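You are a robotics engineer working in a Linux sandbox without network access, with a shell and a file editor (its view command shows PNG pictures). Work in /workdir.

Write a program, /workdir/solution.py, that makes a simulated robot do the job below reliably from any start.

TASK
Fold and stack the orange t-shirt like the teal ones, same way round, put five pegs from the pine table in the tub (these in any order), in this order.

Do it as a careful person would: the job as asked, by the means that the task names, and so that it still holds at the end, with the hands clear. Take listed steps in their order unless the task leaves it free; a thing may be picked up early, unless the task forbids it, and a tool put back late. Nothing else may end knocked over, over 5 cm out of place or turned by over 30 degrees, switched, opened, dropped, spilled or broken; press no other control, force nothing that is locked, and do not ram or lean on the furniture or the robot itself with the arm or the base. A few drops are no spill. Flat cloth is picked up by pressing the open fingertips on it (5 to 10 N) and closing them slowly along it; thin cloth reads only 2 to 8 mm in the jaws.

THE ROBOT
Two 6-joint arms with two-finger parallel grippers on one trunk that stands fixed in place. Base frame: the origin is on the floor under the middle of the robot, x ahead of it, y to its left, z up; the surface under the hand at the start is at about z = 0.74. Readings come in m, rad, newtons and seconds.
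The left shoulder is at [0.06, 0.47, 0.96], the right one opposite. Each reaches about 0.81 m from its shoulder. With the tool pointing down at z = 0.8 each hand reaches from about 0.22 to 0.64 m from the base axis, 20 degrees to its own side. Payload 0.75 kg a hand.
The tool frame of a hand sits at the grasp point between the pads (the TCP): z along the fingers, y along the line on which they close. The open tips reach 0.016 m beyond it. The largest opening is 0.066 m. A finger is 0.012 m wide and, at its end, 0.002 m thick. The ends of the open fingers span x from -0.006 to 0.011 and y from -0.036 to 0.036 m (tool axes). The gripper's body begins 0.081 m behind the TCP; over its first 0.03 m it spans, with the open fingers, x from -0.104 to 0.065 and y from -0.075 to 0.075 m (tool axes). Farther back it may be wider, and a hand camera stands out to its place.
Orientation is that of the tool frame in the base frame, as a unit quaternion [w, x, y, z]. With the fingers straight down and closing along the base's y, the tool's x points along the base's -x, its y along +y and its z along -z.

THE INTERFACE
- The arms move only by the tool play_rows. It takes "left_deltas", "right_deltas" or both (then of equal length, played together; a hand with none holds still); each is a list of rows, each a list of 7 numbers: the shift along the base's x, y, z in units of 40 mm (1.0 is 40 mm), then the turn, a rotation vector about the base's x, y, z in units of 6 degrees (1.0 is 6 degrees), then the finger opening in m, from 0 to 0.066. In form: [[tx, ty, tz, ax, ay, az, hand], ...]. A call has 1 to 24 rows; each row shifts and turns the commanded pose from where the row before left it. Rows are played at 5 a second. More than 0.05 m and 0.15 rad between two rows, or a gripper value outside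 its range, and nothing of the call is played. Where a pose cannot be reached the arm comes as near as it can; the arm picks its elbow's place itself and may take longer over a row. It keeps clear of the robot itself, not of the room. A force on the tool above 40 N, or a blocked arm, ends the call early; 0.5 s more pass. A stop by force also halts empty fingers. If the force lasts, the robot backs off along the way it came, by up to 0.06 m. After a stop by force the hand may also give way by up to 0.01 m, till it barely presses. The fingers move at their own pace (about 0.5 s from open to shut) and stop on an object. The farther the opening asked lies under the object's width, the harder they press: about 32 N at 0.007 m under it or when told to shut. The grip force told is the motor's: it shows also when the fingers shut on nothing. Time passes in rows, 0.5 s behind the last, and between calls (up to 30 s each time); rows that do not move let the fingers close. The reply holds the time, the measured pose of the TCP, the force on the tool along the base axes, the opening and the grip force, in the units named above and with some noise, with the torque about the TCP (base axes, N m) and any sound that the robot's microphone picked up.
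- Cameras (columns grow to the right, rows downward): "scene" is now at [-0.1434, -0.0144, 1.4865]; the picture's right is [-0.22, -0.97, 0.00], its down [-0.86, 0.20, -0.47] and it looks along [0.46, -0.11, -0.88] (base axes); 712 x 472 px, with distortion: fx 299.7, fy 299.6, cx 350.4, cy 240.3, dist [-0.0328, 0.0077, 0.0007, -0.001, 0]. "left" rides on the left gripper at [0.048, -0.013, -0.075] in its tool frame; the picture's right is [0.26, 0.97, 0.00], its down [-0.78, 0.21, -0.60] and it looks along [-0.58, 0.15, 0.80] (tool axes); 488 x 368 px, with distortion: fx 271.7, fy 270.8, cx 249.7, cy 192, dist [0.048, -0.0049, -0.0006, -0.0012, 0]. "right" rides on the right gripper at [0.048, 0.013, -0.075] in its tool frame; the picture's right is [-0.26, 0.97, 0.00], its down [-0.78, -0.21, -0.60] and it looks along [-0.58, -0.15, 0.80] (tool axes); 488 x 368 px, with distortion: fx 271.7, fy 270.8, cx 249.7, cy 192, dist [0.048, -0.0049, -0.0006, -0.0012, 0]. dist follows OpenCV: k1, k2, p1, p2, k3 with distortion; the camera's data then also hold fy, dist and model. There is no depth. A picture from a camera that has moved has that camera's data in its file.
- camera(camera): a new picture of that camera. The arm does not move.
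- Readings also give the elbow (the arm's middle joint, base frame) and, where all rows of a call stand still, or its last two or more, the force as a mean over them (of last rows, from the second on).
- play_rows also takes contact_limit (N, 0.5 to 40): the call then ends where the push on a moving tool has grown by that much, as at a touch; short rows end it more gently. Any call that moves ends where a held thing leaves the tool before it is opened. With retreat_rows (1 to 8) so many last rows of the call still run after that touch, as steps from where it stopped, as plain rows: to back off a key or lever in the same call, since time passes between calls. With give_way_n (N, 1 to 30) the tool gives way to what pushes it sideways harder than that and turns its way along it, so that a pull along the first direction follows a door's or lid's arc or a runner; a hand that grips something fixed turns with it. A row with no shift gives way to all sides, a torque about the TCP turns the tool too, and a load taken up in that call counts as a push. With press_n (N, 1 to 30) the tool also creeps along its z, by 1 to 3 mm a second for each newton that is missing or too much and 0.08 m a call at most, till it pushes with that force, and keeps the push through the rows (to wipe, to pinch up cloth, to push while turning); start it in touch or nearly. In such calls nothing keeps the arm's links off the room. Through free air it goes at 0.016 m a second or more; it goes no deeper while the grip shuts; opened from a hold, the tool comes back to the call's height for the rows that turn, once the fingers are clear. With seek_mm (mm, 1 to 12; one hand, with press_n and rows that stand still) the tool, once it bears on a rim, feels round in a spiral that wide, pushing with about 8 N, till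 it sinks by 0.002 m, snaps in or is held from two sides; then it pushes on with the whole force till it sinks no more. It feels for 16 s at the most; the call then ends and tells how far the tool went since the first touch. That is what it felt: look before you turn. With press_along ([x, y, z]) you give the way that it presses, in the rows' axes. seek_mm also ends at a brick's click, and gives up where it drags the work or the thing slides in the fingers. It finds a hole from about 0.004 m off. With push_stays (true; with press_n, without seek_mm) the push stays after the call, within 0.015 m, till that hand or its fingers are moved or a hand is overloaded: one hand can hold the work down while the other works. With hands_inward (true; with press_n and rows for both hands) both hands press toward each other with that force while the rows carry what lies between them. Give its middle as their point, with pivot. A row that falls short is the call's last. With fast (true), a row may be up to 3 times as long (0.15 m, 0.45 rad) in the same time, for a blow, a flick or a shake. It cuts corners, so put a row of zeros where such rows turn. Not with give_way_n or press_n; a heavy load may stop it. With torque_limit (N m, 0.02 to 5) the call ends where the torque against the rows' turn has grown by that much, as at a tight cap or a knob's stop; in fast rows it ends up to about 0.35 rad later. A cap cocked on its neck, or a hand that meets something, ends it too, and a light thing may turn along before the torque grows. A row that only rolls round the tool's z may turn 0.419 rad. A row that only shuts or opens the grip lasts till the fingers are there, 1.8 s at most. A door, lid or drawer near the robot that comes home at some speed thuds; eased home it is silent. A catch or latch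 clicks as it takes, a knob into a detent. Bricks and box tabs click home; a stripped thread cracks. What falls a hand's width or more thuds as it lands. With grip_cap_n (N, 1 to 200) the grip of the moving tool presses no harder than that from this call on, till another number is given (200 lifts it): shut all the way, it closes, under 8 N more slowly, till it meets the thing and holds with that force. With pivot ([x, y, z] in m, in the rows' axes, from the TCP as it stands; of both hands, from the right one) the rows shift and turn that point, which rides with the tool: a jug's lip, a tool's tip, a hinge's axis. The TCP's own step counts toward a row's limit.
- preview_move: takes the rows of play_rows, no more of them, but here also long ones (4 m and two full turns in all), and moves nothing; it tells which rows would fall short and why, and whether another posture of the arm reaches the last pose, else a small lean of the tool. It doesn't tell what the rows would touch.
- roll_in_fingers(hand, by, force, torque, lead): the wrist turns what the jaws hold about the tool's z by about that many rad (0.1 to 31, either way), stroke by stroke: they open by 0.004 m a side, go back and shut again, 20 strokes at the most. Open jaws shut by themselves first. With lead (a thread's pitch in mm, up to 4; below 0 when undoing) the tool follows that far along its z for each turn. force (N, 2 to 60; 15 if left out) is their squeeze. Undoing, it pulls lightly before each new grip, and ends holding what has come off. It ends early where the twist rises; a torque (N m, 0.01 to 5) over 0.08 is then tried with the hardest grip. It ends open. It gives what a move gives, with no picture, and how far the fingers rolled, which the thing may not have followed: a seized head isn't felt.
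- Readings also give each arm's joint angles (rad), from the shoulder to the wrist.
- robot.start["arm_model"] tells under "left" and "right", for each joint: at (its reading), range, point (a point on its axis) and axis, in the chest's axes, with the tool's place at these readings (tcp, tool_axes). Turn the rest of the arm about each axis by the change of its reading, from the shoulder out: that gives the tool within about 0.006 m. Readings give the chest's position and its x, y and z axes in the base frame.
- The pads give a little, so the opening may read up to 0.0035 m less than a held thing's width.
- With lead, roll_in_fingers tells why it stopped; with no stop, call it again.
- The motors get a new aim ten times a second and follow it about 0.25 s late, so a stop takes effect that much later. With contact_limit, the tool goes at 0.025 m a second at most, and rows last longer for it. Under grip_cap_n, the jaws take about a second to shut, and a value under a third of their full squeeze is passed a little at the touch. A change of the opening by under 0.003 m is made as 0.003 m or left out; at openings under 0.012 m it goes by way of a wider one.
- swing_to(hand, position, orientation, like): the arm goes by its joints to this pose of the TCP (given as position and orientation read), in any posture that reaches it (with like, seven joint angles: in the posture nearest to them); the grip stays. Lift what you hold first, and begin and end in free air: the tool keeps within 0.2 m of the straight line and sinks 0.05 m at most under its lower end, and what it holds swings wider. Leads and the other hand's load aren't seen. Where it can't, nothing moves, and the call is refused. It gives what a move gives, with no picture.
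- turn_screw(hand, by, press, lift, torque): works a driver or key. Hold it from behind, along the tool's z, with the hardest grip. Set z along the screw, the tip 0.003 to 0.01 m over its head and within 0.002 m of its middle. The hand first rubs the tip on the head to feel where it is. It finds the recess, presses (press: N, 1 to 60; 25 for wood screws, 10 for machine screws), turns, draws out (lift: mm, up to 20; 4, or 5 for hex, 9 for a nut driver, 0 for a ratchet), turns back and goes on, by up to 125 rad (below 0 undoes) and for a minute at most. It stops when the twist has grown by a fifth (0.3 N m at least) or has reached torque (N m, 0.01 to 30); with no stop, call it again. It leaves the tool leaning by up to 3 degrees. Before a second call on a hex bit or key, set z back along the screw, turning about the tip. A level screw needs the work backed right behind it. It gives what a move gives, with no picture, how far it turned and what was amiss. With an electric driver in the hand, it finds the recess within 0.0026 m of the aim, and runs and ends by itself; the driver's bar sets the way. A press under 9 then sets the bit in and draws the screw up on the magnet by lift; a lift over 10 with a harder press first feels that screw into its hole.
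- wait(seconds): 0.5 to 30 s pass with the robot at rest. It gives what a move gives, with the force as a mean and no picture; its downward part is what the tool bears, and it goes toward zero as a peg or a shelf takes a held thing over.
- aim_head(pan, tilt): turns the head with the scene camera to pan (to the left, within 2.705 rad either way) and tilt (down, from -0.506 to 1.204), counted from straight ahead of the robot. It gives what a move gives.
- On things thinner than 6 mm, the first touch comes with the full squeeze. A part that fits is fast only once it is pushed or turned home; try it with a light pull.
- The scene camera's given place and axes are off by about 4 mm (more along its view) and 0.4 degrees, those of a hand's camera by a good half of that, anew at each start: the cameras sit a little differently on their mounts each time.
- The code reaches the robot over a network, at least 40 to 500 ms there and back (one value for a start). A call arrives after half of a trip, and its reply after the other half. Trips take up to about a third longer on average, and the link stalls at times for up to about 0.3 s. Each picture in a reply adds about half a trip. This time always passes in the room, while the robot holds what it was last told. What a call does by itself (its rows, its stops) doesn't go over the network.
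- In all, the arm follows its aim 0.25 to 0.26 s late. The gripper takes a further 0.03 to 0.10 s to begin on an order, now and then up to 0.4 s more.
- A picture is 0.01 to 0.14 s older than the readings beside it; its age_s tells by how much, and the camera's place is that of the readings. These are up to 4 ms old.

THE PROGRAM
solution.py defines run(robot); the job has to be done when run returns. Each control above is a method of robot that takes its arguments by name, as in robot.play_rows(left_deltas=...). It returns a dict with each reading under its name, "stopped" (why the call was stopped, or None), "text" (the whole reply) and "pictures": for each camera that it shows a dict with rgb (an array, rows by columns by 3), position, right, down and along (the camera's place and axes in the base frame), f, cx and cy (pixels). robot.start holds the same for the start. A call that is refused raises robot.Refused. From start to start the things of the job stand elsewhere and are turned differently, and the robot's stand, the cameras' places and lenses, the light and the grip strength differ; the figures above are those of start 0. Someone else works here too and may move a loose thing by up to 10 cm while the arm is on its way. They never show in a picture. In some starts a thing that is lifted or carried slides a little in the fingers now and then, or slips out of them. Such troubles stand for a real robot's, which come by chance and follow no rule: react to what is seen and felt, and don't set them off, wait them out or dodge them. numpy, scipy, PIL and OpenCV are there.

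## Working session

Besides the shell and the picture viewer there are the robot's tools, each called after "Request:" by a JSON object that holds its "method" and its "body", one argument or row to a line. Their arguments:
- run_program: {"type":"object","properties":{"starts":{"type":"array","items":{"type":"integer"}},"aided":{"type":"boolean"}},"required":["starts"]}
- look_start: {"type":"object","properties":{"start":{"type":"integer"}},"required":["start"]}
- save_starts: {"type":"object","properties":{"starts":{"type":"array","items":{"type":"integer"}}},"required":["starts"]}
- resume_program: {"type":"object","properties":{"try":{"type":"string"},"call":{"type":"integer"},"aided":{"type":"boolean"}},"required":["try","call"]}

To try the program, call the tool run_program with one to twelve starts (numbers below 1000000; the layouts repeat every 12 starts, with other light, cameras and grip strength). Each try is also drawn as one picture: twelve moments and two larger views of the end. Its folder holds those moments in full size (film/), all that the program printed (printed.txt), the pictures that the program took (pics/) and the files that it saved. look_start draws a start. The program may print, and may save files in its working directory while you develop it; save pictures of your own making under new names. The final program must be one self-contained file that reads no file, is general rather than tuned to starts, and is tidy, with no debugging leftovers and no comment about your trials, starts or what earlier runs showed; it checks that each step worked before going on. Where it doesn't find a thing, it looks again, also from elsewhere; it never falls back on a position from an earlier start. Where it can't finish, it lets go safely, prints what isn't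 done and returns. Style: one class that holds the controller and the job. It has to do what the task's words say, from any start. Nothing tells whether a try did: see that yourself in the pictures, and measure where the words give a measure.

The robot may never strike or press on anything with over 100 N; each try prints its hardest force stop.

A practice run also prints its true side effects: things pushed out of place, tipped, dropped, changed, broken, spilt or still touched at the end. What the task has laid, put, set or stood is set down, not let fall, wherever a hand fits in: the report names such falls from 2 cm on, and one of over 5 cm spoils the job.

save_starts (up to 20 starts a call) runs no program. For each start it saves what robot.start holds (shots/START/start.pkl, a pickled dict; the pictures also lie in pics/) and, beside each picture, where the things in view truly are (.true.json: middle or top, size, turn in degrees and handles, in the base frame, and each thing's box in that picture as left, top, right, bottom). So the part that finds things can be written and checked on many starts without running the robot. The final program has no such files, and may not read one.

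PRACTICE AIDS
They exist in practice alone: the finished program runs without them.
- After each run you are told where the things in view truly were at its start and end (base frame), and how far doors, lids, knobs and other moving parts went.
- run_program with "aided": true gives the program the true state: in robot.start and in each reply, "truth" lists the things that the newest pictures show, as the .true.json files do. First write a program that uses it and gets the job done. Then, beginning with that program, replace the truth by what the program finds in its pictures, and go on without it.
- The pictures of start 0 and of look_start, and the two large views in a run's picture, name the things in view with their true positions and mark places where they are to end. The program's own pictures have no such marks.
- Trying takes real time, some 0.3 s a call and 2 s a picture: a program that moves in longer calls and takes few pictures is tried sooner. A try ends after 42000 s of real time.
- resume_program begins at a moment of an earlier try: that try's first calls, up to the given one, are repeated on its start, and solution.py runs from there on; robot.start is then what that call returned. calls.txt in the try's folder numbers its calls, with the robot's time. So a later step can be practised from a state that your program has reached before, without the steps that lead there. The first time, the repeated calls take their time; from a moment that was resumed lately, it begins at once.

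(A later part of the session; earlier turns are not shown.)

View /workdir/pics/a.png

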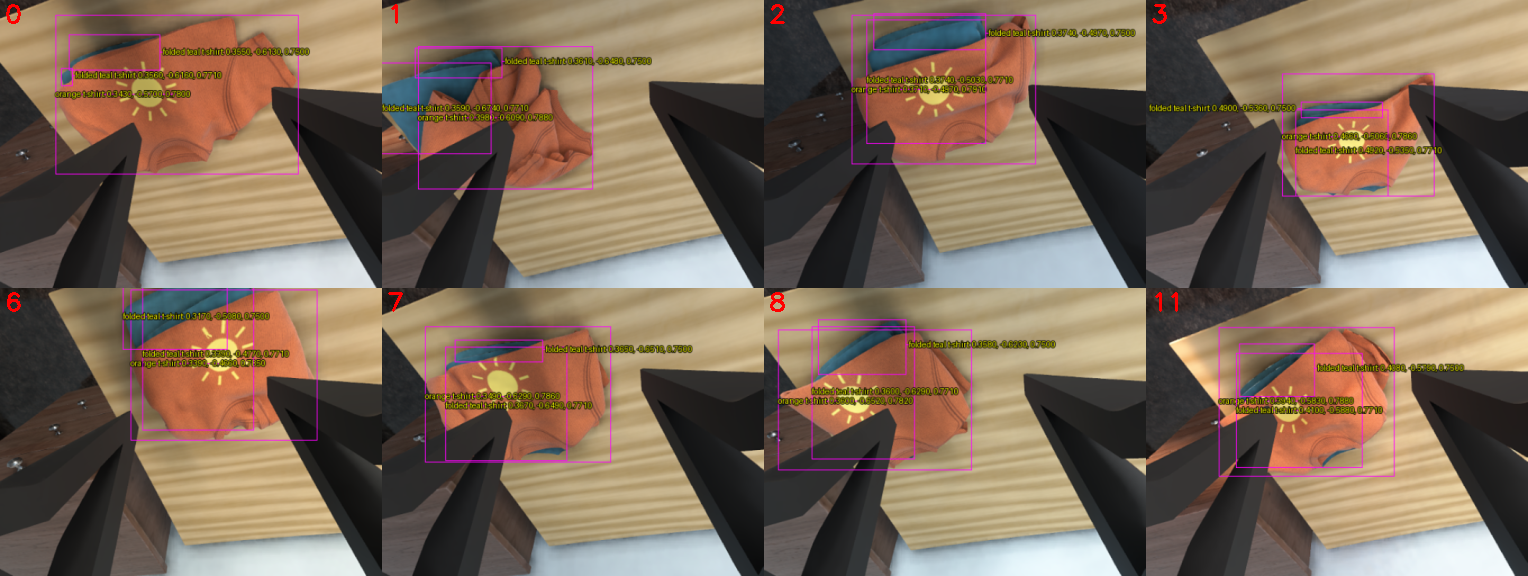

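```bash
cd /workdir && for s in 0 1 3 8 9 10 11 6 2; do echo "== $s" $(sed -n '/scene tub/,$p' runs/013_start$s/log.txt | grep NOTE | sed 's/   NOTE #[0-9]* //' | tr '\n' ';' | cut -c1-520); done; sed -n '/scene tub/,$p' runs/013_start0/log.txt | grep -v ^park | cut -c1-150 | sed -n '1,20p;48,62p'; grep -h "stopped" runs/013_start{0,6,7,9,11}/log.txt | grep -v "grown\|touch" | cut -c1-210 | head
```

```text
== 0 scene tub 0.743+0.270j 0.76 1.00;peg 2 (6-9j);tub (175-75j) 0.47 0.00;scene tub 0.716+0.282j 0.51 1.00;peg 2 (3-8j);tub (-0+15j) 0.34 0.22;scene tub 0.682+0.295j 0.27 1.00;peg 1 (6-9j);tub (-56-12j) 0.08 0.00;scene tub 0.661+0.302j 0.16 1.00;
== 1 scene tub 0.716+0.214j 0.64 1.00;peg 2 (-5-4j);tub (-12-10j) 0.49 0.33;scene tub 0.716+0.215j 0.35 1.00;peg 2 (-6-5j);tub (-11-8j) 0.46 0.42;scene tub 0.709+0.217j 0.16 1.00;
== 3 scene tub 0.699+0.417j 0.64 1.00;peg 2 (-3-1j);tub (-10+8j) 0.35 0.31;scene tub 0.699+0.417j 0.37 1.00;peg 2 (-4+0j);tub (-9+7j) 0.31 0.28;scene tub 0.698+0.417j 0.15 1.00;
== 8 scene tub 0.704+0.300j 0.61 0.97;peg 3 (-5+1j);tub (-20+4j) 0.40 0.31;scene tub 0.704+0.299j 0.33 1.00;peg 3 (-9+3j);tub (-18+2j) 0.31 0.44;scene tub 0.697+0.301j 0.12 1.00;
== 9 scene tub 0.485+0.375j 0.81 0.89;peg 1 (4+11j);tub (-0+14j) 0.32 0.39;scene tub 0.488+0.375j 0.56 0.81;peg 1 (3+12j);tub (3+11j) 0.22 0.42;scene tub 0.489+0.375j 0.41 0.89;peg 3 (2+11j);tub (2-7j) 0.11 0.36;scene tub 0.865-0.580j 0.31 0.00;
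== 10 scene tub 0.747+0.330j 0.60 1.00;peg 1 (-2-2j);tub (180+0j) 0.51 0.00;scene tub 0.340-0.560j 0.44 0.00;
== 11 scene tub 0.730+0.296j 0.76 0.94;peg 2 (-3+3j);tub (-41-40j) 0.43 0.00;scene tub 0.728+0.297j 0.51 0.92;peg 2 (4+6j);tub (-16-9j) 0.37 0.39;scene tub 0.700+0.309j 0.39 1.00;peg 3 (-2+1j);tub (-11-6j) 0.23 0.36;scene tub 0.677+0.322j 0.25 0.92;
== 6 scene tub 0.765+0.383j 0.69 0.81;peg 2 (-10+2j);tub (170+10j) 0.49 0.00;scene tub 0.752+0.384j 0.49 0.89;peg 3 (-9-8j);tub (185-5j) 0.43 0.00;scene tub 0.723+0.388j 0.39 0.92;peg 1 (-7-9j);tub (195+0j) 0.25 0.00;scene tub 0.705+0.388j 0.25 0.89;peg 2 (-5-8j);tub (195-30j) 0.14 0.00;scene tub 0.705+0.388j 0.19 0.89;
== 2 scene tub 0.593+0.314j 0.79 0.89;peg 2 (5+1j);tub (4-6j) 0.29 0.47;scene tub 0.594+0.314j 0.53 0.86;peg 1 -4j;tub (3-5j) 0.21 0.42;scene tub 0.593+0.314j 0.29 0.83;peg 1 (1-2j);tub (3-10j) 0.14 0.39;scene tub 0.594+0.314j 0.22 0.83;
   NOTE #104 scene tub 0.743+0.270j 0.76 1.00
take_peg  #105 t=145 l tip=[0.276,0.295,0.12] lag=[0,2,0] L=1 F=[-9,8,0] o=65.5 g=0 
take_peg  #106 t=146 l tip=[0.281,0.288,0.054] lag=[-4,9,-4] L=1 F=[4,-2,8] o=65.5 g=0 
   NOTE #107 peg 2 (6-9j)
take_peg  #108 t=147 l tip=[0.282,0.284,0.034] lag=[0,4,-2] L=0 F=[-7,7,7] o=49.6 g=0 
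press     #109 t=149 l tip=[0.286,0.283,0.0] lag=[-3,9,-3] L=0 F=[-2,-1,9] o=49.6 g=0 
take_peg  #110 t=150 l tip=[0.284,0.282,0.0] lag=[-2,10,-3] L=0 F=[-4,-4,12] o=16.6 g=32 
take_peg  #111 t=150 l tip=[0.281,0.288,0.018] lag=[1,4,9] L=1 F=[5,-5,-11] o=16.6 g=32 
take_peg  #112 t=151 l tip=[0.279,0.29,0.09] lag=[4,2,10] L=2 F=[-1,3,-12] o=16.6 g=33 
pegs      #113 t=154 l tip=[0.741,0.26,0.1] lag=[2,10,10] L=35 F=[-34,10,0] o=16.6 g=32 
   NOTE #114 tub (175-75j) 0.47 0.00
set_peg   #115 t=156 l tip=[0.768,0.254,0.029] lag=[2,9,11] L=47 F=[-31,9,7] o=16.6 g=32 
set_peg   #116 t=157 l tip=[0.771,0.261,0.019] lag=[0,0,0] L=48 F=[16,-4,-4] o=16.6 g=32 stopped in row 1 (left hand): the force on the tool changed b
let_go    #117 t=158 l tip=[0.77,0.262,0.019] lag=[1,-1,0] L=47 F=[-12,5,1] o=28.6 g=0 
let_go    #118 t=160 l tip=[0.727,0.274,0.045] lag=[2,0,14] L=46 F=[28,-8,-9] o=28.6 g=0 
   NOTE #120 scene tub 0.716+0.282j 0.51 1.00
take_peg  #121 t=166 l tip=[0.308,0.172,0.136] lag=[-5,-4,-16] L=2 F=[-9,12,0] o=65.5 g=0 
take_peg  #122 t=168 l tip=[0.311,0.164,0.073] lag=[-8,4,-23] L=2 F=[4,-1,7] o=65.5 g=0 
   NOTE #123 peg 2 (3-8j)
take_peg  #124 t=169 l tip=[0.311,0.162,0.052] lag=[-5,-2,-20] L=2 F=[-5,8,5] o=49.6 g=0 
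press     #38 t=54 l tip=[0.237,-0.147,0.006] lag=[0,0,0] L=23 F=[13,-27,1] o=35.7 g=0 stopped in row 3 (right hand): the force on the tool passed its limit at 40 N (the readings are from after the stop); the c
press     #38 t=54 r tip=[0.238,-0.432,0.005] lag=[0,0,0] L=16 F=[0,-2,8] o=35.5 g=0 stopped in row 3 (right hand): the force on the tool passed its limit at 40 N (the readings are from after the stop); the com
set_peg   #116 t=157 l tip=[0.771,0.261,0.019] lag=[0,0,0] L=48 F=[16,-4,-4] o=16.6 g=32 stopped in row 1 (left hand): the force on the tool changed by as much as was asked; the commanded pose now lies on the r
press     #41 t=55 r tip=[0.414,-0.39,0.032] lag=[0,0,0] L=2 F=[4,2,1] o=35.4 g=0 stopped in row 3 (right hand): the force on the tool passed its limit at 51 N (the readings are from after the stop); the comman
set_peg   #101 t=128 l tip=[0.789,0.379,0.024] lag=[0,0,0] L=47 F=[5,-2,-4] o=17.0 g=28 stopped in row 1 (left hand): the force on the tool changed by as much as was asked; the commanded pose now lies on the ro
take_peg  #143 t=187 l tip=[0.459,0.148,0.002] lag=[0,0,0] L=1 F=[3,-2,1] o=21.3 g=0 stopped in row 1 (left hand): the force on the tool passed its limit at 49 N (the readings are from after the stop); the comm
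set_peg   #149 t=194 l tip=[0.722,0.381,0.024] lag=[0,0,0] L=23 F=[9,-1,-1] o=15.1 g=28 stopped in row 1 (left hand): the force on the tool changed by as much as was asked; the commanded pose now lies on the ro
press     #64 t=94 l tip=[0.253,-0.148,0.014] lag=[0,0,0] L=31 F=[14,-26,0] o=41.8 g=0 stopped in row 3 (right hand): the force on the tool passed its limit at 40 N (the readings are from after the stop); the c
press     #64 t=94 r tip=[0.255,-0.42,0.006] lag=[0,0,0] L=16 F=[1,-3,6] o=41.4 g=0 stopped in row 3 (right hand): the force on the tool passed its limit at 40 N (the readings are from after the stop); the comm
set_peg   #157 t=209 l tip=[0.748,0.29,0.04] lag=[0,0,0] L=38 F=[-1,1,-2] o=15.7 g=32 stopped in row 1 (left hand): the force on the tool changed by as much as was asked; the commanded pose now lies on the row'
```

```bash
cd /workdir && grep -B6 -A1 "limit at 49" runs/013_start6/log.txt | cut -c1-125; grep -B5 "limit at [56]" runs/013_start{9,11}/log.txt -h | cut -c1-125; grep -B7 "limit at 40" runs/013_start0/log.txt | cut -c1-125;  grep -h -o "the force on the tool changed.*" runs/013_start0/log.txt | head -1; grep -h "^set_peg" runs/013_start{2,3,8}/log.txt | cut -c1-110 | tail -12; sed -n '25,32p' runs/013_start5/log.txt | cut -c1-180;  grep -m3 '!!' runs/013_start4/log.txt;  grep -m2 '!!' runs/013_start5/log.txt; sed -n 20,30p runs/013_start5/calls.txt
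```

```text
   NOTE #137 scene tub 0.705+0.388j 0.25 0.89
take_peg  #138 t=182 l tip=[0.47,0.148,0.137] lag=[-5,1,-17] L=1 F=[-15,12,-2] o=65.9 g=0 
take_peg  #139 t=183 l tip=[0.471,0.147,0.075] lag=[-6,2,-25] L=2 F=[4,-3,5] o=65.9 g=0 
   NOTE #140 peg 2 (-5-8j)
take_peg  #141 t=184 l tip=[0.467,0.14,0.058] lag=[-8,2,-26] L=2 F=[4,-2,6] o=50.0 g=0 
press     #142 t=186 l tip=[0.461,0.141,0.003] lag=[-8,2,-30] L=2 F=[9,-7,14] o=50.8 g=2 
take_peg  #143 t=187 l tip=[0.459,0.148,0.002] lag=[0,0,0] L=1 F=[3,-2,1] o=21.3 g=0 stopped in row 1 (left hand): the force 
take_peg  #144 t=188 l tip=[0.455,0.151,0.017] lag=[5,-3,15] L=1 F=[-2,2,-10] o=15.1 g=28 
take_peg  #54 t=86 l tip=[0.281,0.259,0.056] lag=[-1,1,-6] L=1 F=[1,-2,7] o=65.8 g=0 
   NOTE #55 peg 1 (3+12j)
take_peg  #56 t=88 l tip=[0.283,0.271,0.038] lag=[1,1,-6] L=1 F=[0,-2,7] o=49.8 g=0 
press     #57 t=89 l tip=[0.285,0.271,0.001] lag=[-1,1,-8] L=1 F=[-1,0,26] o=50.4 g=2 
press     #58 t=90 l tip=[0.285,0.272,0.001] lag=[0,1,-4] L=1 F=[-4,3,10] o=49.8 g=0 
take_peg  #59 t=91 l tip=[0.281,0.277,0.0] lag=[0,0,0] L=1 F=[0,0,-2] o=29.4 g=0 stopped in row 1 (left hand): the force on t
--
take_peg  #93 t=129 l tip=[0.288,0.246,0.125] lag=[1,-4,-5] L=2 F=[-7,8,2] o=65.8 g=0 
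take_peg  #94 t=130 l tip=[0.291,0.243,0.058] lag=[-3,0,-8] L=1 F=[1,0,6] o=65.8 g=0 
   NOTE #95 peg 2 (-3+3j)
take_peg  #96 t=135 l tip=[0.289,0.244,0.039] lag=[-3,1,-7] L=1 F=[1,-2,7] o=49.8 g=0 
press     #97 t=137 l tip=[0.287,0.245,-0.0] lag=[-3,2,-8] L=1 F=[2,-2,8] o=49.9 g=1 
take_peg  #98 t=138 l tip=[0.277,0.257,-0.0] lag=[0,0,0] L=2 F=[-6,6,1] o=26.6 g=0 stopped in row 1 (left hand): the force on
   NOTE #33 hem right up 0.0
pinch     #34 t=51 l tip=[0.233,-0.134,0.02] lag=[0,2,5] L=22 F=[-10,28,4] o=35.9 g=0 
pinch     #34 t=51 r tip=[0.239,-0.426,0.035] lag=[0,-1,-10] L=16 F=[3,-2,8] o=35.9 g=0 
   PEEK #35 left orange (3.5,-7.5)
   PEEK #36 right orange (2.0,-5.6)
pinch     #37 t=52 l tip=[0.235,-0.141,0.017] lag=[1,2,4] L=22 F=[-8,19,5] o=35.9 g=0 
pinch     #37 t=52 r tip=[0.238,-0.431,0.031] lag=[3,-1,-10] L=16 F=[-3,1,7] o=35.9 g=0 
press     #38 t=54 l tip=[0.237,-0.147,0.006] lag=[0,0,0] L=23 F=[13,-27,1] o=35.7 g=0 stopped in row 3 (right hand): the for
press     #38 t=54 r tip=[0.238,-0.432,0.005] lag=[0,0,0] L=16 F=[0,-2,8] o=35.5 g=0 stopped in row 3 (right hand): the force
the force on the tool changed by as much as was asked; the commanded pose now lies on the row's line,as far along as the tool got
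set_peg   #118 t=185 l tip=[0.713,0.431,0.045] lag=[3,1,-5] L=19 F=[6,0,6] o=14.2 g=27 
set_peg   #119 t=187 l tip=[0.712,0.43,0.035] lag=[0,0,0] L=19 F=[17,-2,-3] o=14.2 g=27 stopped in row 1 (left
set_peg   #134 t=208 l tip=[0.707,0.415,0.059] lag=[-4,3,-19] L=18 F=[6,-1,4] o=16.2 g=28 
set_peg   #135 t=210 l tip=[0.705,0.419,0.017] lag=[-7,2,-24] L=19 F=[6,-2,8] o=16.2 g=27 
set_peg   #12 t=17 l tip=[0.508,0.181,0.038] lag=[2,-1,-6] L=1 F=[4,-3,5] o=15.8 g=31 
set_peg   #13 t=19 l tip=[0.509,0.18,0.003] lag=[3,-1,-5] L=1 F=[2,-4,5] o=15.8 g=31 
set_peg   #26 t=38 l tip=[0.28,0.241,0.042] lag=[0,-1,-10] L=1 F=[2,-3,6] o=15.4 g=31 
set_peg   #27 t=40 l tip=[0.281,0.24,0.003] lag=[-1,-1,-9] L=1 F=[3,-2,6] o=15.4 g=31 
set_peg   #117 t=161 l tip=[0.709,0.311,0.042] lag=[3,-1,-2] L=22 F=[8,-2,5] o=15.4 g=31 
set_peg   #118 t=162 l tip=[0.708,0.311,0.026] lag=[0,0,0] L=22 F=[11,-3,-3] o=15.4 g=31 stopped in row 1 (lef
set_peg   #133 t=183 l tip=[0.694,0.301,0.06] lag=[-4,1,-20] L=20 F=[7,-3,6] o=16.3 g=30 
set_peg   #134 t=186 l tip=[0.689,0.303,0.012] lag=[-4,1,-20] L=20 F=[8,-2,4] o=16.3 g=30 
pinch     #20 t=29 l tip=[0.253,-0.028,0.038] lag=[-3,1,-13] L=16 F=[2,-2,6] o=36.0 g=0 
pinch     #20 t=29 r tip=[0.255,-0.336,0.037] lag=[-6,0,-12] L=15 F=[3,3,7] o=36.0 g=0 
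   PEEK #21 left orange (-8.9,-5.9)
   PEEK #22 right orange (-2.5,3.4)
pinch     #23 t=30 l tip=[0.245,-0.032,0.033] lag=[-4,-2,-12] L=16 F=[-2,5,5] o=36.0 g=0 
pinch     #23 t=30 r tip=[0.252,-0.333,0.031] lag=[-5,1,-10] L=15 F=[4,0,6] o=36.0 g=0 
   !! right hand out of reach, approached as far as the arm can: row 1 (row 1: joint 2 at its end (1 is at the shoulder); short by 0.02 m and 0.017 rad)
20 24.4 s preview_move
21 24.4 s preview_move
22 24.5 s preview_move
23 24.5 s preview_move
24 24.6 s preview_move
25 24.6 s preview_move
26 24.7 s preview_move
27 24.7 s preview_move
28 24.8 s preview_move
29 24.9 s preview_move
30 24.9 s preview_move
```

```bash
cd /workdir; ls; ls src runs | head -80; wc -l src/*.py; cat mk.py
```

```text
colstat.py
dev
dry.py
grips.py
lg.py
lib.py
mk.py
mont.py
pics
runs
shots
snaps.py
solution.py
src
start0
t1.py
t2.py
t3.py
runs:
002_start2
003_start0
004_start0
004_start1
004_start12
004_start8
006_start0
006_start1
006_start12
006_start13
006_start19
006_start20
006_start24
006_start25
006_start31
006_start32
006_start7
006_start8
007_start8
008_start0
008_start1
008_start12
008_start13
008_start19
008_start20
008_start24
008_start25
008_start31
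008_start32
008_start7
008_start8
009_start0
009_start1
009_start12
009_start13
009_start19
009_start20
009_start24
009_start25
009_start31
009_start32
009_start7
009_start8
010_start0
010_start1
010_start12
010_start13
010_start19
010_start20
010_start24
010_start25
010_start31
010_start32
010_start7
010_start8
011_start0
011_start1
011_start12
011_start13
011_start19
011_start20
011_start24
011_start25
011_start31
011_start32
011_start7
011_start8
012_start0
012_start1
012_start10
012_start11
012_start12
012_start2
012_start3
012_start4
012_start5
012_start7
012_start8
012_start9
  375 src/a_base.py
  248 src/b_shirt.py
  108 src/c_pegs.py
   13 src/v12.py
   11 src/v13.py
   58 src/z_dev.py
  813 total
import sys,glob,pickle,os
c='dev/starts.pkl'
S=pickle.load(open(c,'rb')) if os.path.exists(c) else {}
for f in glob.glob('shots/*/start.pkl'):
    n=int(f.split('/')[1])
    if n not in S.values(): S[tuple(pickle.load(open(f,'rb'))['right_position'])]=n
pickle.dump(S,open(c,'wb'))
parts=sorted(glob.glob('src/[a-d]_*.py'))+['src/z_dev.py','src/'+sys.argv[1]]
open('solution.py','w').write(''.join(open(a).read() for a in parts)+f'\nSTART={S!r}\n')
compile(open('solution.py').read(),'s','exec')
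```

```bash
cd /workdir; cat src/a_base.py
```

```text
"""Fold the orange t-shirt, stack it on the teal pile, then put five pegs in the tub.

Points and directions on the table are complex numbers (x + iy in the base frame) and heights
count from the table top. A frame is (origin, direction); on the shirt the real axis runs from the
hem to the collar. A hand's pose is (fingertip position, rotation, opening).
"""
import re

import cv2
import numpy as np
from scipy.spatial.transform import Rotation

TABLE = 0.74
HANDS = ('left', 'right')
SIDE = {'left': 1, 'right': -1}
SHOULDER = {'left': 0.06 + 0.47j, 'right': 0.06 - 0.47j}
SHOULDER_Z, UPPER_ARM, FOREARM, WRIST_TO_TIP, TCP_TO_TIP = 0.96, 0.3059, 0.2999, 0.2157, 0.016
OPEN = 0.066
DOWN = Rotation.from_matrix(np.diag([-1.0, 1.0, -1.0]))

# The left half of the flat shirt's outline, from the middle of the hem to the middle of the neck.
HEM, ARMPIT, CUFF_LOW, CUFF_HIGH = 0.1665j, 0.268 + 0.1665j, 0.253 + 0.203j, 0.347 + 0.257j
SEAM, NECK_SIDE, NECK = 0.41 + 0.142j, 0.452 + 0.055j, 0.435 + 0j
FLAT = np.array([0, HEM, ARMPIT, CUFF_LOW, CUFF_HIGH, SEAM, NECK_SIDE, NECK])
# The folded shirt: half its width, its length, its far corner, and the height of the pile.
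HALF_WIDTH, LENGTH, CORNER, PILE_TOP = 0.0945, 0.229, 0.433, 0.042
CREASE, MIDDLE = NECK_SIDE.real - LENGTH, NECK_SIDE.real - LENGTH / 2
# The left half of the outline with the hem folded up, and with that side folded in too.
HALVED = np.r_[CREASE, CREASE + HEM, FLAT[2:]]
PACKET = np.array([CREASE, CREASE + 1j * HALF_WIDTH, CORNER + 1j * HALF_WIDTH, NECK_SIDE, NECK])
PEG_LENGTH, PEG_WIDTH, PEG_HEIGHT = 0.072, 0.022, 0.016
TUB_SIDE, TUB_HEIGHT = 0.11, 0.045
TUB = TUB_SIDE / 2 * np.array([-1 + 1j, 1 + 1j, 1 - 1j, -1 - 1j, -1 + 1j])


def unit(z):
    return z / np.abs(z)


def dot(a, b):
    return (a * np.conj(b)).real


def mirror(z, side):
    return np.real(z) + 1j * side * np.imag(z)


def place(frame, z):
    return frame[0] + frame[1] * z


def local(frame, z):
    return (z - frame[0]) / frame[1]


def xyz(z, height):
    return np.stack(np.broadcast_arrays(np.real(z), np.imag(z), TABLE + np.asarray(height)), -1)


def flat(point):
    return point[..., 0] + 1j * point[..., 1]


def tool(facing, lean=0j):
    """Fingers down and closing across `facing`, then tilted by |lean| rad to point along `lean`."""
    return (Rotation.from_rotvec([np.imag(lean), -np.real(lean), 0])
            * Rotation.from_euler('z', np.angle(facing)) * DOWN)


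def border(corners, step=0.012):
    """Points along a line of corners, with the normals to its left."""
    points, normals = [], []
    for a, b in zip(corners[:-1], corners[1:]):
        n = max(1, int(abs(b - a) / step))
        points += [a + (b - a) * (k + 0.5) / n for k in range(n)]
        normals += [1j * unit(b - a)] * n
    return np.array(points), np.array(normals)


def both_sides(left, right=None):
    """The whole outline from its left half and its right half (given as on the left)."""
    return np.r_[left, np.conj(left if right is None else right)[-2::-1]]


def half(corners, side):
    """A piece of the left outline, or the same piece of the right one."""
    return mirror(np.array(corners), side)[::side]


def packet_slack(points, normals):
    """A folded shirt may be wider and longer than it should."""
    return [np.abs(normals.imag) > 0.99, np.abs(normals.imag) < 0.99]


class Job:
    def __init__(self, robot):
        self.robot = robot
        self.state = robot.start
        self.command = {hand: (*self.measured(hand), OPEN) for hand in HANDS}
        self.wood = {}
        for camera, picture in robot.start['pictures'].items():
            self.develop(camera, picture)

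    # ------------------------------------------------------------------ arms

    def measured(self, hand):
        w, x, y, z = self.state[hand + '_orientation']
        rotation = Rotation.from_quat([x, y, z, w])
        return self.state[hand + '_position'] + rotation.apply([0, 0, TCP_TO_TIP]), rotation

    def lag(self, hand):
        """How far the soft arm has stayed behind its command."""
        return self.command[hand][0] - self.measured(hand)[0]

    def opening(self, hand):
        return self.state[hand + '_opening']

    def shifted(self, hand, by=0j, up=0.0, opening=None):
        tip, rotation, now = self.command[hand]
        return tip + [np.real(by), np.imag(by), up], rotation, now if opening is None else opening

    @staticmethod
    def reaches(hand, tip, rotation):
        wrist = tip - rotation.apply([0, 0, WRIST_TO_TIP]) - xyz(SHOULDER[hand], SHOULDER_Z - TABLE)
        span = np.linalg.norm(wrist)
        if span > 0.588:
            return False
        bend = np.arccos((UPPER_ARM ** 2 + span ** 2 - FOREARM ** 2) / (2 * UPPER_ARM * span))
        return np.arccos(wrist[2] / span) - bend < 1.38

    def lean_for(self, hand, point, heights, lean=0j, along=None):
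        """`lean`, with as much added outward (or along a given line) as the arm needs to get there."""
        outward = unit(point - SHOULDER[hand])
        way = outward if along is None else along * np.sign(dot(along, outward))
        for _ in range(90):
            rotation = tool(1, lean)
            if all(self.reaches(hand, xyz(point, h), rotation) for h in heights):
                break
            lean = lean + 0.02 * way
            lean *= min(1, 0.85 / max(abs(lean), 1e-6))
        return lean

    def aim(self, hand, point, height, facing, opening, lean=0j):
        lean = self.lean_for(hand, point, (height, height - 0.012), lean)
        return xyz(point, height), tool(facing, lean), opening

    def steps(self, paths, step):
        """Cuts the hands' ways through their poses into rows that they take together."""
        last = {hand: self.command[hand] for hand in paths}
        rows = []
        for poses in zip(*paths.values()):
            goal = dict(zip(paths, poses))
            turn = {h: (goal[h][1] * last[h][1].inv()).as_rotvec() for h in paths}
            need = max(max(np.linalg.norm(goal[h][0] - last[h][0]) / step, np.linalg.norm(turn[h]) / 0.14)
                       for h in paths)
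            n = max(1, int(np.ceil(need - 1e-6)))
            for f in np.arange(1, n + 1) / n:
                rows.append({h: (last[h][0] + f * (goal[h][0] - last[h][0]),
                                 Rotation.from_rotvec(f * turn[h]) * last[h][1], goal[h][2]) for h in paths})
            last = goal
        return rows

    def deltas(self, rows):
        arguments = {}
        for hand in rows[0]:
            poses = [self.command[hand]] + [row[hand] for row in rows]
            tcp = [tip - rotation.apply([0, 0, TCP_TO_TIP]) for tip, rotation, _ in poses]
            arguments[hand + '_deltas'] = [
                np.r_[(tcp[k + 1] - tcp[k]) / 0.04, (pose[1] * poses[k][1].inv()).as_rotvec() / np.radians(6),
                      pose[2]].tolist() for k, pose in enumerate(poses[1:])]
        return arguments

    def move(self, paths, step=0.04, **options):
        """Takes the hands through their poses together. False if the robot stopped on the way."""
        rows = self.steps(paths, step)
        while rows:
            self.state = self.robot.play_rows(**self.deltas(rows[:24]), **options)
            short = dict(re.findall(r'(left|right) hand out of reach\D*(\d+)', self.state['text']))
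            played = min(24, len(rows), *map(int, short.values()))
            self.command.update(rows[played - 1])
            for hand in paths if self.state['stopped'] else short:
                self.command[hand] = (*self.measured(hand), self.command[hand][2])
            if self.state['stopped']:
                return False
            rows = self.steps({hand: [row[hand] for row in rows[played:]] for hand in paths}, step)
        return True

    def settle(self, *hands):
        """Makes up for the lag, so that the hands come to where they were sent."""
        self.move({hand: [(self.command[hand][0] + np.clip(self.lag(hand), -0.03, 0.03), *self.command[hand][1:])]
                   for hand in hands})

    def possible(self, hand, *poses):
        """Whether the arm gets through these poses, clear of the robot's own body."""
        return 'fall short' not in self.robot.preview_move(**self.deltas([{hand: pose} for pose in poses]))['text']

    def go(self, hand, *poses, step=0.04, **options):
        return self.move({hand: poses}, step, **options)

    def lifted(self, hand, height):
        """The hand's pose raised to this height, drawn in a little if the arm is stretched."""
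        tip, rotation, opening = self.command[hand]
        point = flat(tip)
        while not self.reaches(hand, xyz(point, height), rotation) and abs(point - SHOULDER[hand]) > 0.3:
            point -= 0.005 * unit(point - SHOULDER[hand])
        return xyz(point, max(height, tip[2] - TABLE)), rotation, opening

    def park(self, *hands):
        self.move({hand: [self.lifted(hand, 0.14), self.aim(hand, 0.26 + 0.48j * SIDE[hand], 0.28, 1, OPEN)]
                   for hand in hands}, 0.045)

    def watch(self, hand, point, height, distance, facing=1):
        """A hand camera's picture of a place, from as nearly above as the arm can get."""
        side = SIDE[hand]
        for tilt in np.arange(0, 1.2, 0.04):
            rotation = tool(facing, facing * (-0.47 - 0.11j * side) + tilt * unit(point - SHOULDER[hand]))
            camera = xyz(point, height) - distance * rotation.apply([-0.45, 0.11 * side, 0.886])
            tip = camera - rotation.apply([0.048, -0.013 * side, -0.091])
            if self.reaches(hand, tip, rotation):
                break
        self.go(hand, self.lifted(hand, 0.14), (tip, rotation, OPEN), step=0.045)
        return self.photo(hand)

    @staticmethod
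    def stiffness(hand, point):
        return 1400 * (0.47 / np.clip(abs(point - SHOULDER[hand]), 0.3, 0.6)) ** 1.5

    def press(self, targets, force):
        """Sets the fingertips down from just above: targets gives each hand's point and height."""
        self.move({hand: [(xyz(point, height - force / self.stiffness(hand, point)) + self.lag(hand) * [0.8, 0.8, 1],
                           *self.command[hand][1:])] for hand, (point, height) in targets.items()}, 0.012)
        for _ in range(4):
            missing = {hand: force + 5 - self.state[hand + '_contact_force'][2] for hand in targets}
            deeper = {hand: np.clip(need / self.stiffness(hand, targets[hand][0]), -0.004, 0.006)
                      for hand, need in missing.items() if not -8 < need < 3}
            if not deeper:
                break
            self.move({hand: [self.shifted(hand, up=-depth)] for hand, depth in deeper.items()})

    # ------------------------------------------------------------------ cameras

    def develop(self, camera, picture):
        """Adds 'tone': redness, blueness and brightness of each pixel against the bare table."""
        rgb = cv2.GaussianBlur(picture['rgb'].astype(np.float32), (0, 0), 0.6 if camera == 'scene' else 1.0) + 4
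        red, blue, light = np.log(rgb[..., 0] / rgb[..., 1]), np.log(rgb[..., 2] / rgb[..., 1]), rgb.mean(-1)
        wood = (blue < -0.14) & (red > -0.05) & (red < 0.32) & (light > 0.4 * np.percentile(light, 90))
        if wood.mean() > 0.05:
            self.wood[camera] = [np.median(channel[wood]) for channel in (red, blue, light)]
        red0, blue0, light0 = self.wood.get(camera, (0.14, -0.29, np.percentile(light, 80)))
        return dict(picture, camera=camera, tone=np.dstack([red - red0, blue - blue0, light / light0]).astype(np.float32))

    def photo(self, camera):
        return self.develop(camera, self.robot.camera(camera=camera)['pictures'][camera])

    @staticmethod
    def sample(view, points, height):
        """The tones that the picture shows at a 2-D array of table points; black where it has none."""
        ray = xyz(points, height) - view['position']
        depth = np.maximum(ray @ view['along'], 1e-3)
        x, y = ray @ view['right'] / depth, ray @ view['down'] / depth
        k1, k2, p1, p2, k3 = view['dist']
        r = np.minimum(x * x + y * y, 3)
        gain = 1 + r * (k1 + r * (k2 + r * k3))
        column = view['f'] * (x * gain + 2 * p1 * x * y + p2 * (r + 2 * x * x)) + view['cx']
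        row = view['fy'] * (y * gain + p1 * (r + 2 * y * y) + 2 * p2 * x * y) + view['cy']
        tone = cv2.remap(view['tone'], column.astype(np.float32), row.astype(np.float32), cv2.INTER_LINEAR,
                         borderValue=(-0.15, 0.3, 0))
        return tone[..., 0], tone[..., 1], tone[..., 2]

    def colour(self, view, name, points, height):
        """How much each point has of that colour (1 is all of it), and whether anything hides it."""
        red, blue, light = self.sample(view, points, height)
        amount = {'orange': red / 0.4,
                  'teal': np.minimum(-red / 0.66, (0.95 - blue) / 0.4),
                  'blue': np.minimum(blue - 0.25, -2.5 * red) / 0.6,
                  'white': np.minimum(np.minimum(blue / 0.27, (0.6 - blue) / 0.27), light / 1.1)}[name]
        hidden = (light < 0.12) | (light < 0.6) & (blue > 0.16) & (red > -0.35)
        return amount, hidden

    def edges(self, view, name, points, normals, height, reach):
        """How far along each normal the colour ends; NaN where no clear edge is seen."""
        pitch, clear = (0.001, 7) if view['camera'] == 'scene' else (0.0005, 8)
        t = np.arange(-reach - clear * pitch, reach + clear * pitch, pitch)
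        amount, hidden = self.colour(view, name, points[:, None] + t * normals[:, None], np.reshape(height, (-1, 1)))
        found = np.full(len(points), np.nan)
        for i, (a, unseen) in enumerate(zip(amount, hidden)):
            drops = np.nonzero((a[clear:-clear - 1] >= 0.5) & (a[clear + 1:-clear] < 0.5))[0] + clear
            for k in sorted(drops, key=lambda j: abs(t[j])):
                if ((a[k - clear:k - 3] > 0.6).all() and (a[k + 4:k + clear + 1] < 0.45).all()
                        and not unseen[k + 4:k + clear + 1].any()):
                    found[i] = t[k] + pitch * (a[k] - 0.5) / (a[k] - a[k + 1])
                    break
        return found

    @staticmethod
    def skyline(view, points, normals, low, high):
        """The height at which the camera sees an edge: its foot if it faces the camera, else its top."""
        toward = dot(normals, flat(np.array(view['position'])) - points) / (view['position'][2] - TABLE)
        return np.interp(toward, [-0.15, 0.15], [high, low])

    @staticmethod
    def solve(design, gaps, damping):
        weights = np.ones(len(gaps))
        for _ in range(8):
            x = np.linalg.solve((design.T * weights) @ design + np.diag(damping), (design.T * weights) @ gaps)
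            weights = 1 / (1 + ((design @ x - gaps) / 0.003) ** 2)
        return x

    def fit(self, view, name, frame, corners, heights, slack=lambda points, normals: []):
        """Fits an outline to the picture. `slack` gives ways in which it may swell along its normals.

        Returns the frame, how far it swelled in each way, and the share of the outline that matched.
        """
        points, normals = border(corners)
        swell = np.reshape(slack(points, normals), (-1, len(points))).T.astype(float)
        sizes, match = np.zeros(swell.shape[1]), 0.0
        for reach in (0.045, 0.03, 0.02, 0.012, 0.012):
            p, n = place(frame, points + normals * (swell @ sizes)), frame[1] * normals
            gaps = self.edges(view, name, p, n, self.skyline(view, p, n, *heights), reach)
            seen, centre = ~np.isnan(gaps), p.mean()
            if seen.sum() < 8:
                return frame, sizes, 0.0
            design = np.c_[n.real, n.imag, dot(1j * (p - centre), n), swell][seen]
            x = self.solve(design, gaps[seen], [0.05, 0.05, 5e-4] + [0.05] * len(sizes))
            turn = np.exp(1j * x[2])
            frame = (centre + x[0] + 1j * x[1] + (frame[0] - centre) * turn, frame[1] * turn)
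            sizes, match = sizes + x[3:], (np.abs(design @ x - gaps[seen]) < 0.007).sum() / len(points)
        return frame, sizes, match

    def peek(self, hand, name, corners, heights, reach=0.03):
        """How far a piece of outline near the fingers lies from where it is expected, or None."""
        view = self.photo(hand)
        points, normals = border(corners, 0.005)
        offset = 0j
        for span in (reach, 0.012):
            gaps = self.edges(view, name, points + offset, normals, self.skyline(view, points, normals, *heights), span)
            seen = ~np.isnan(gaps)
            if seen.sum() < 5:
                return None
            offset += complex(*self.solve(np.c_[normals.real, normals.imag][seen], gaps[seen], [0.2, 0.2]))
        return offset

    @staticmethod
    def grid(centre, half_x, half_y, pitch):
        """Table points as an image: rows run along x, columns along y."""
        return centre + np.arange(-half_x, half_x, pitch)[:, None] + 1j * np.arange(-half_y, half_y, pitch)

    def mask(self, view, name, points, height):
        """1 where the points have that colour, -1 where they have another, 0 where they are hidden."""
        amount, hidden = self.colour(view, name, points, height)
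        return np.where(hidden, 0, np.where(amount > 0.5, 1, -1)).astype(np.float32)

    @staticmethod
    def search(mask, points, corners, turns, rim=0):
        """The frame that lays an outline best on the mask, and how well (1 at best).

        Colour within `rim` pixels around the outline counts against it.
        """
        pitch = (points[1, 0] - points[0, 0]).real
        centre = complex(corners.real.max() + corners.real.min(), 0) / 2
        size = int(np.abs(corners - centre).max() / pitch) + rim + 2
        inside, outside = np.pad(mask, size), np.pad(np.maximum(mask, 0), size)
        best = (-np.inf, None)
        for direction in np.exp(1j * np.asarray(turns)):
            shape = (corners - centre) * direction / pitch + size * (1 + 1j)
            template = np.zeros((2 * size + 1,) * 2, np.float32)
            cv2.fillPoly(template, [np.round(np.c_[shape.imag, shape.real] * 16).astype(np.int32)], 1, shift=4)
            scores = cv2.matchTemplate(inside, template, cv2.TM_CCORR)
            if rim:
                ring = cv2.dilate(template, np.ones((2 * rim + 1,) * 2)) - template
                scores -= cv2.matchTemplate(outside, ring, cv2.TM_CCORR)
            _, score, _, (column, row) = cv2.minMaxLoc(scores / template.sum())
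            if score > best[0]:
                best = (score, (points[row, column] - centre * direction, direction))
        return best[1], best[0]
```

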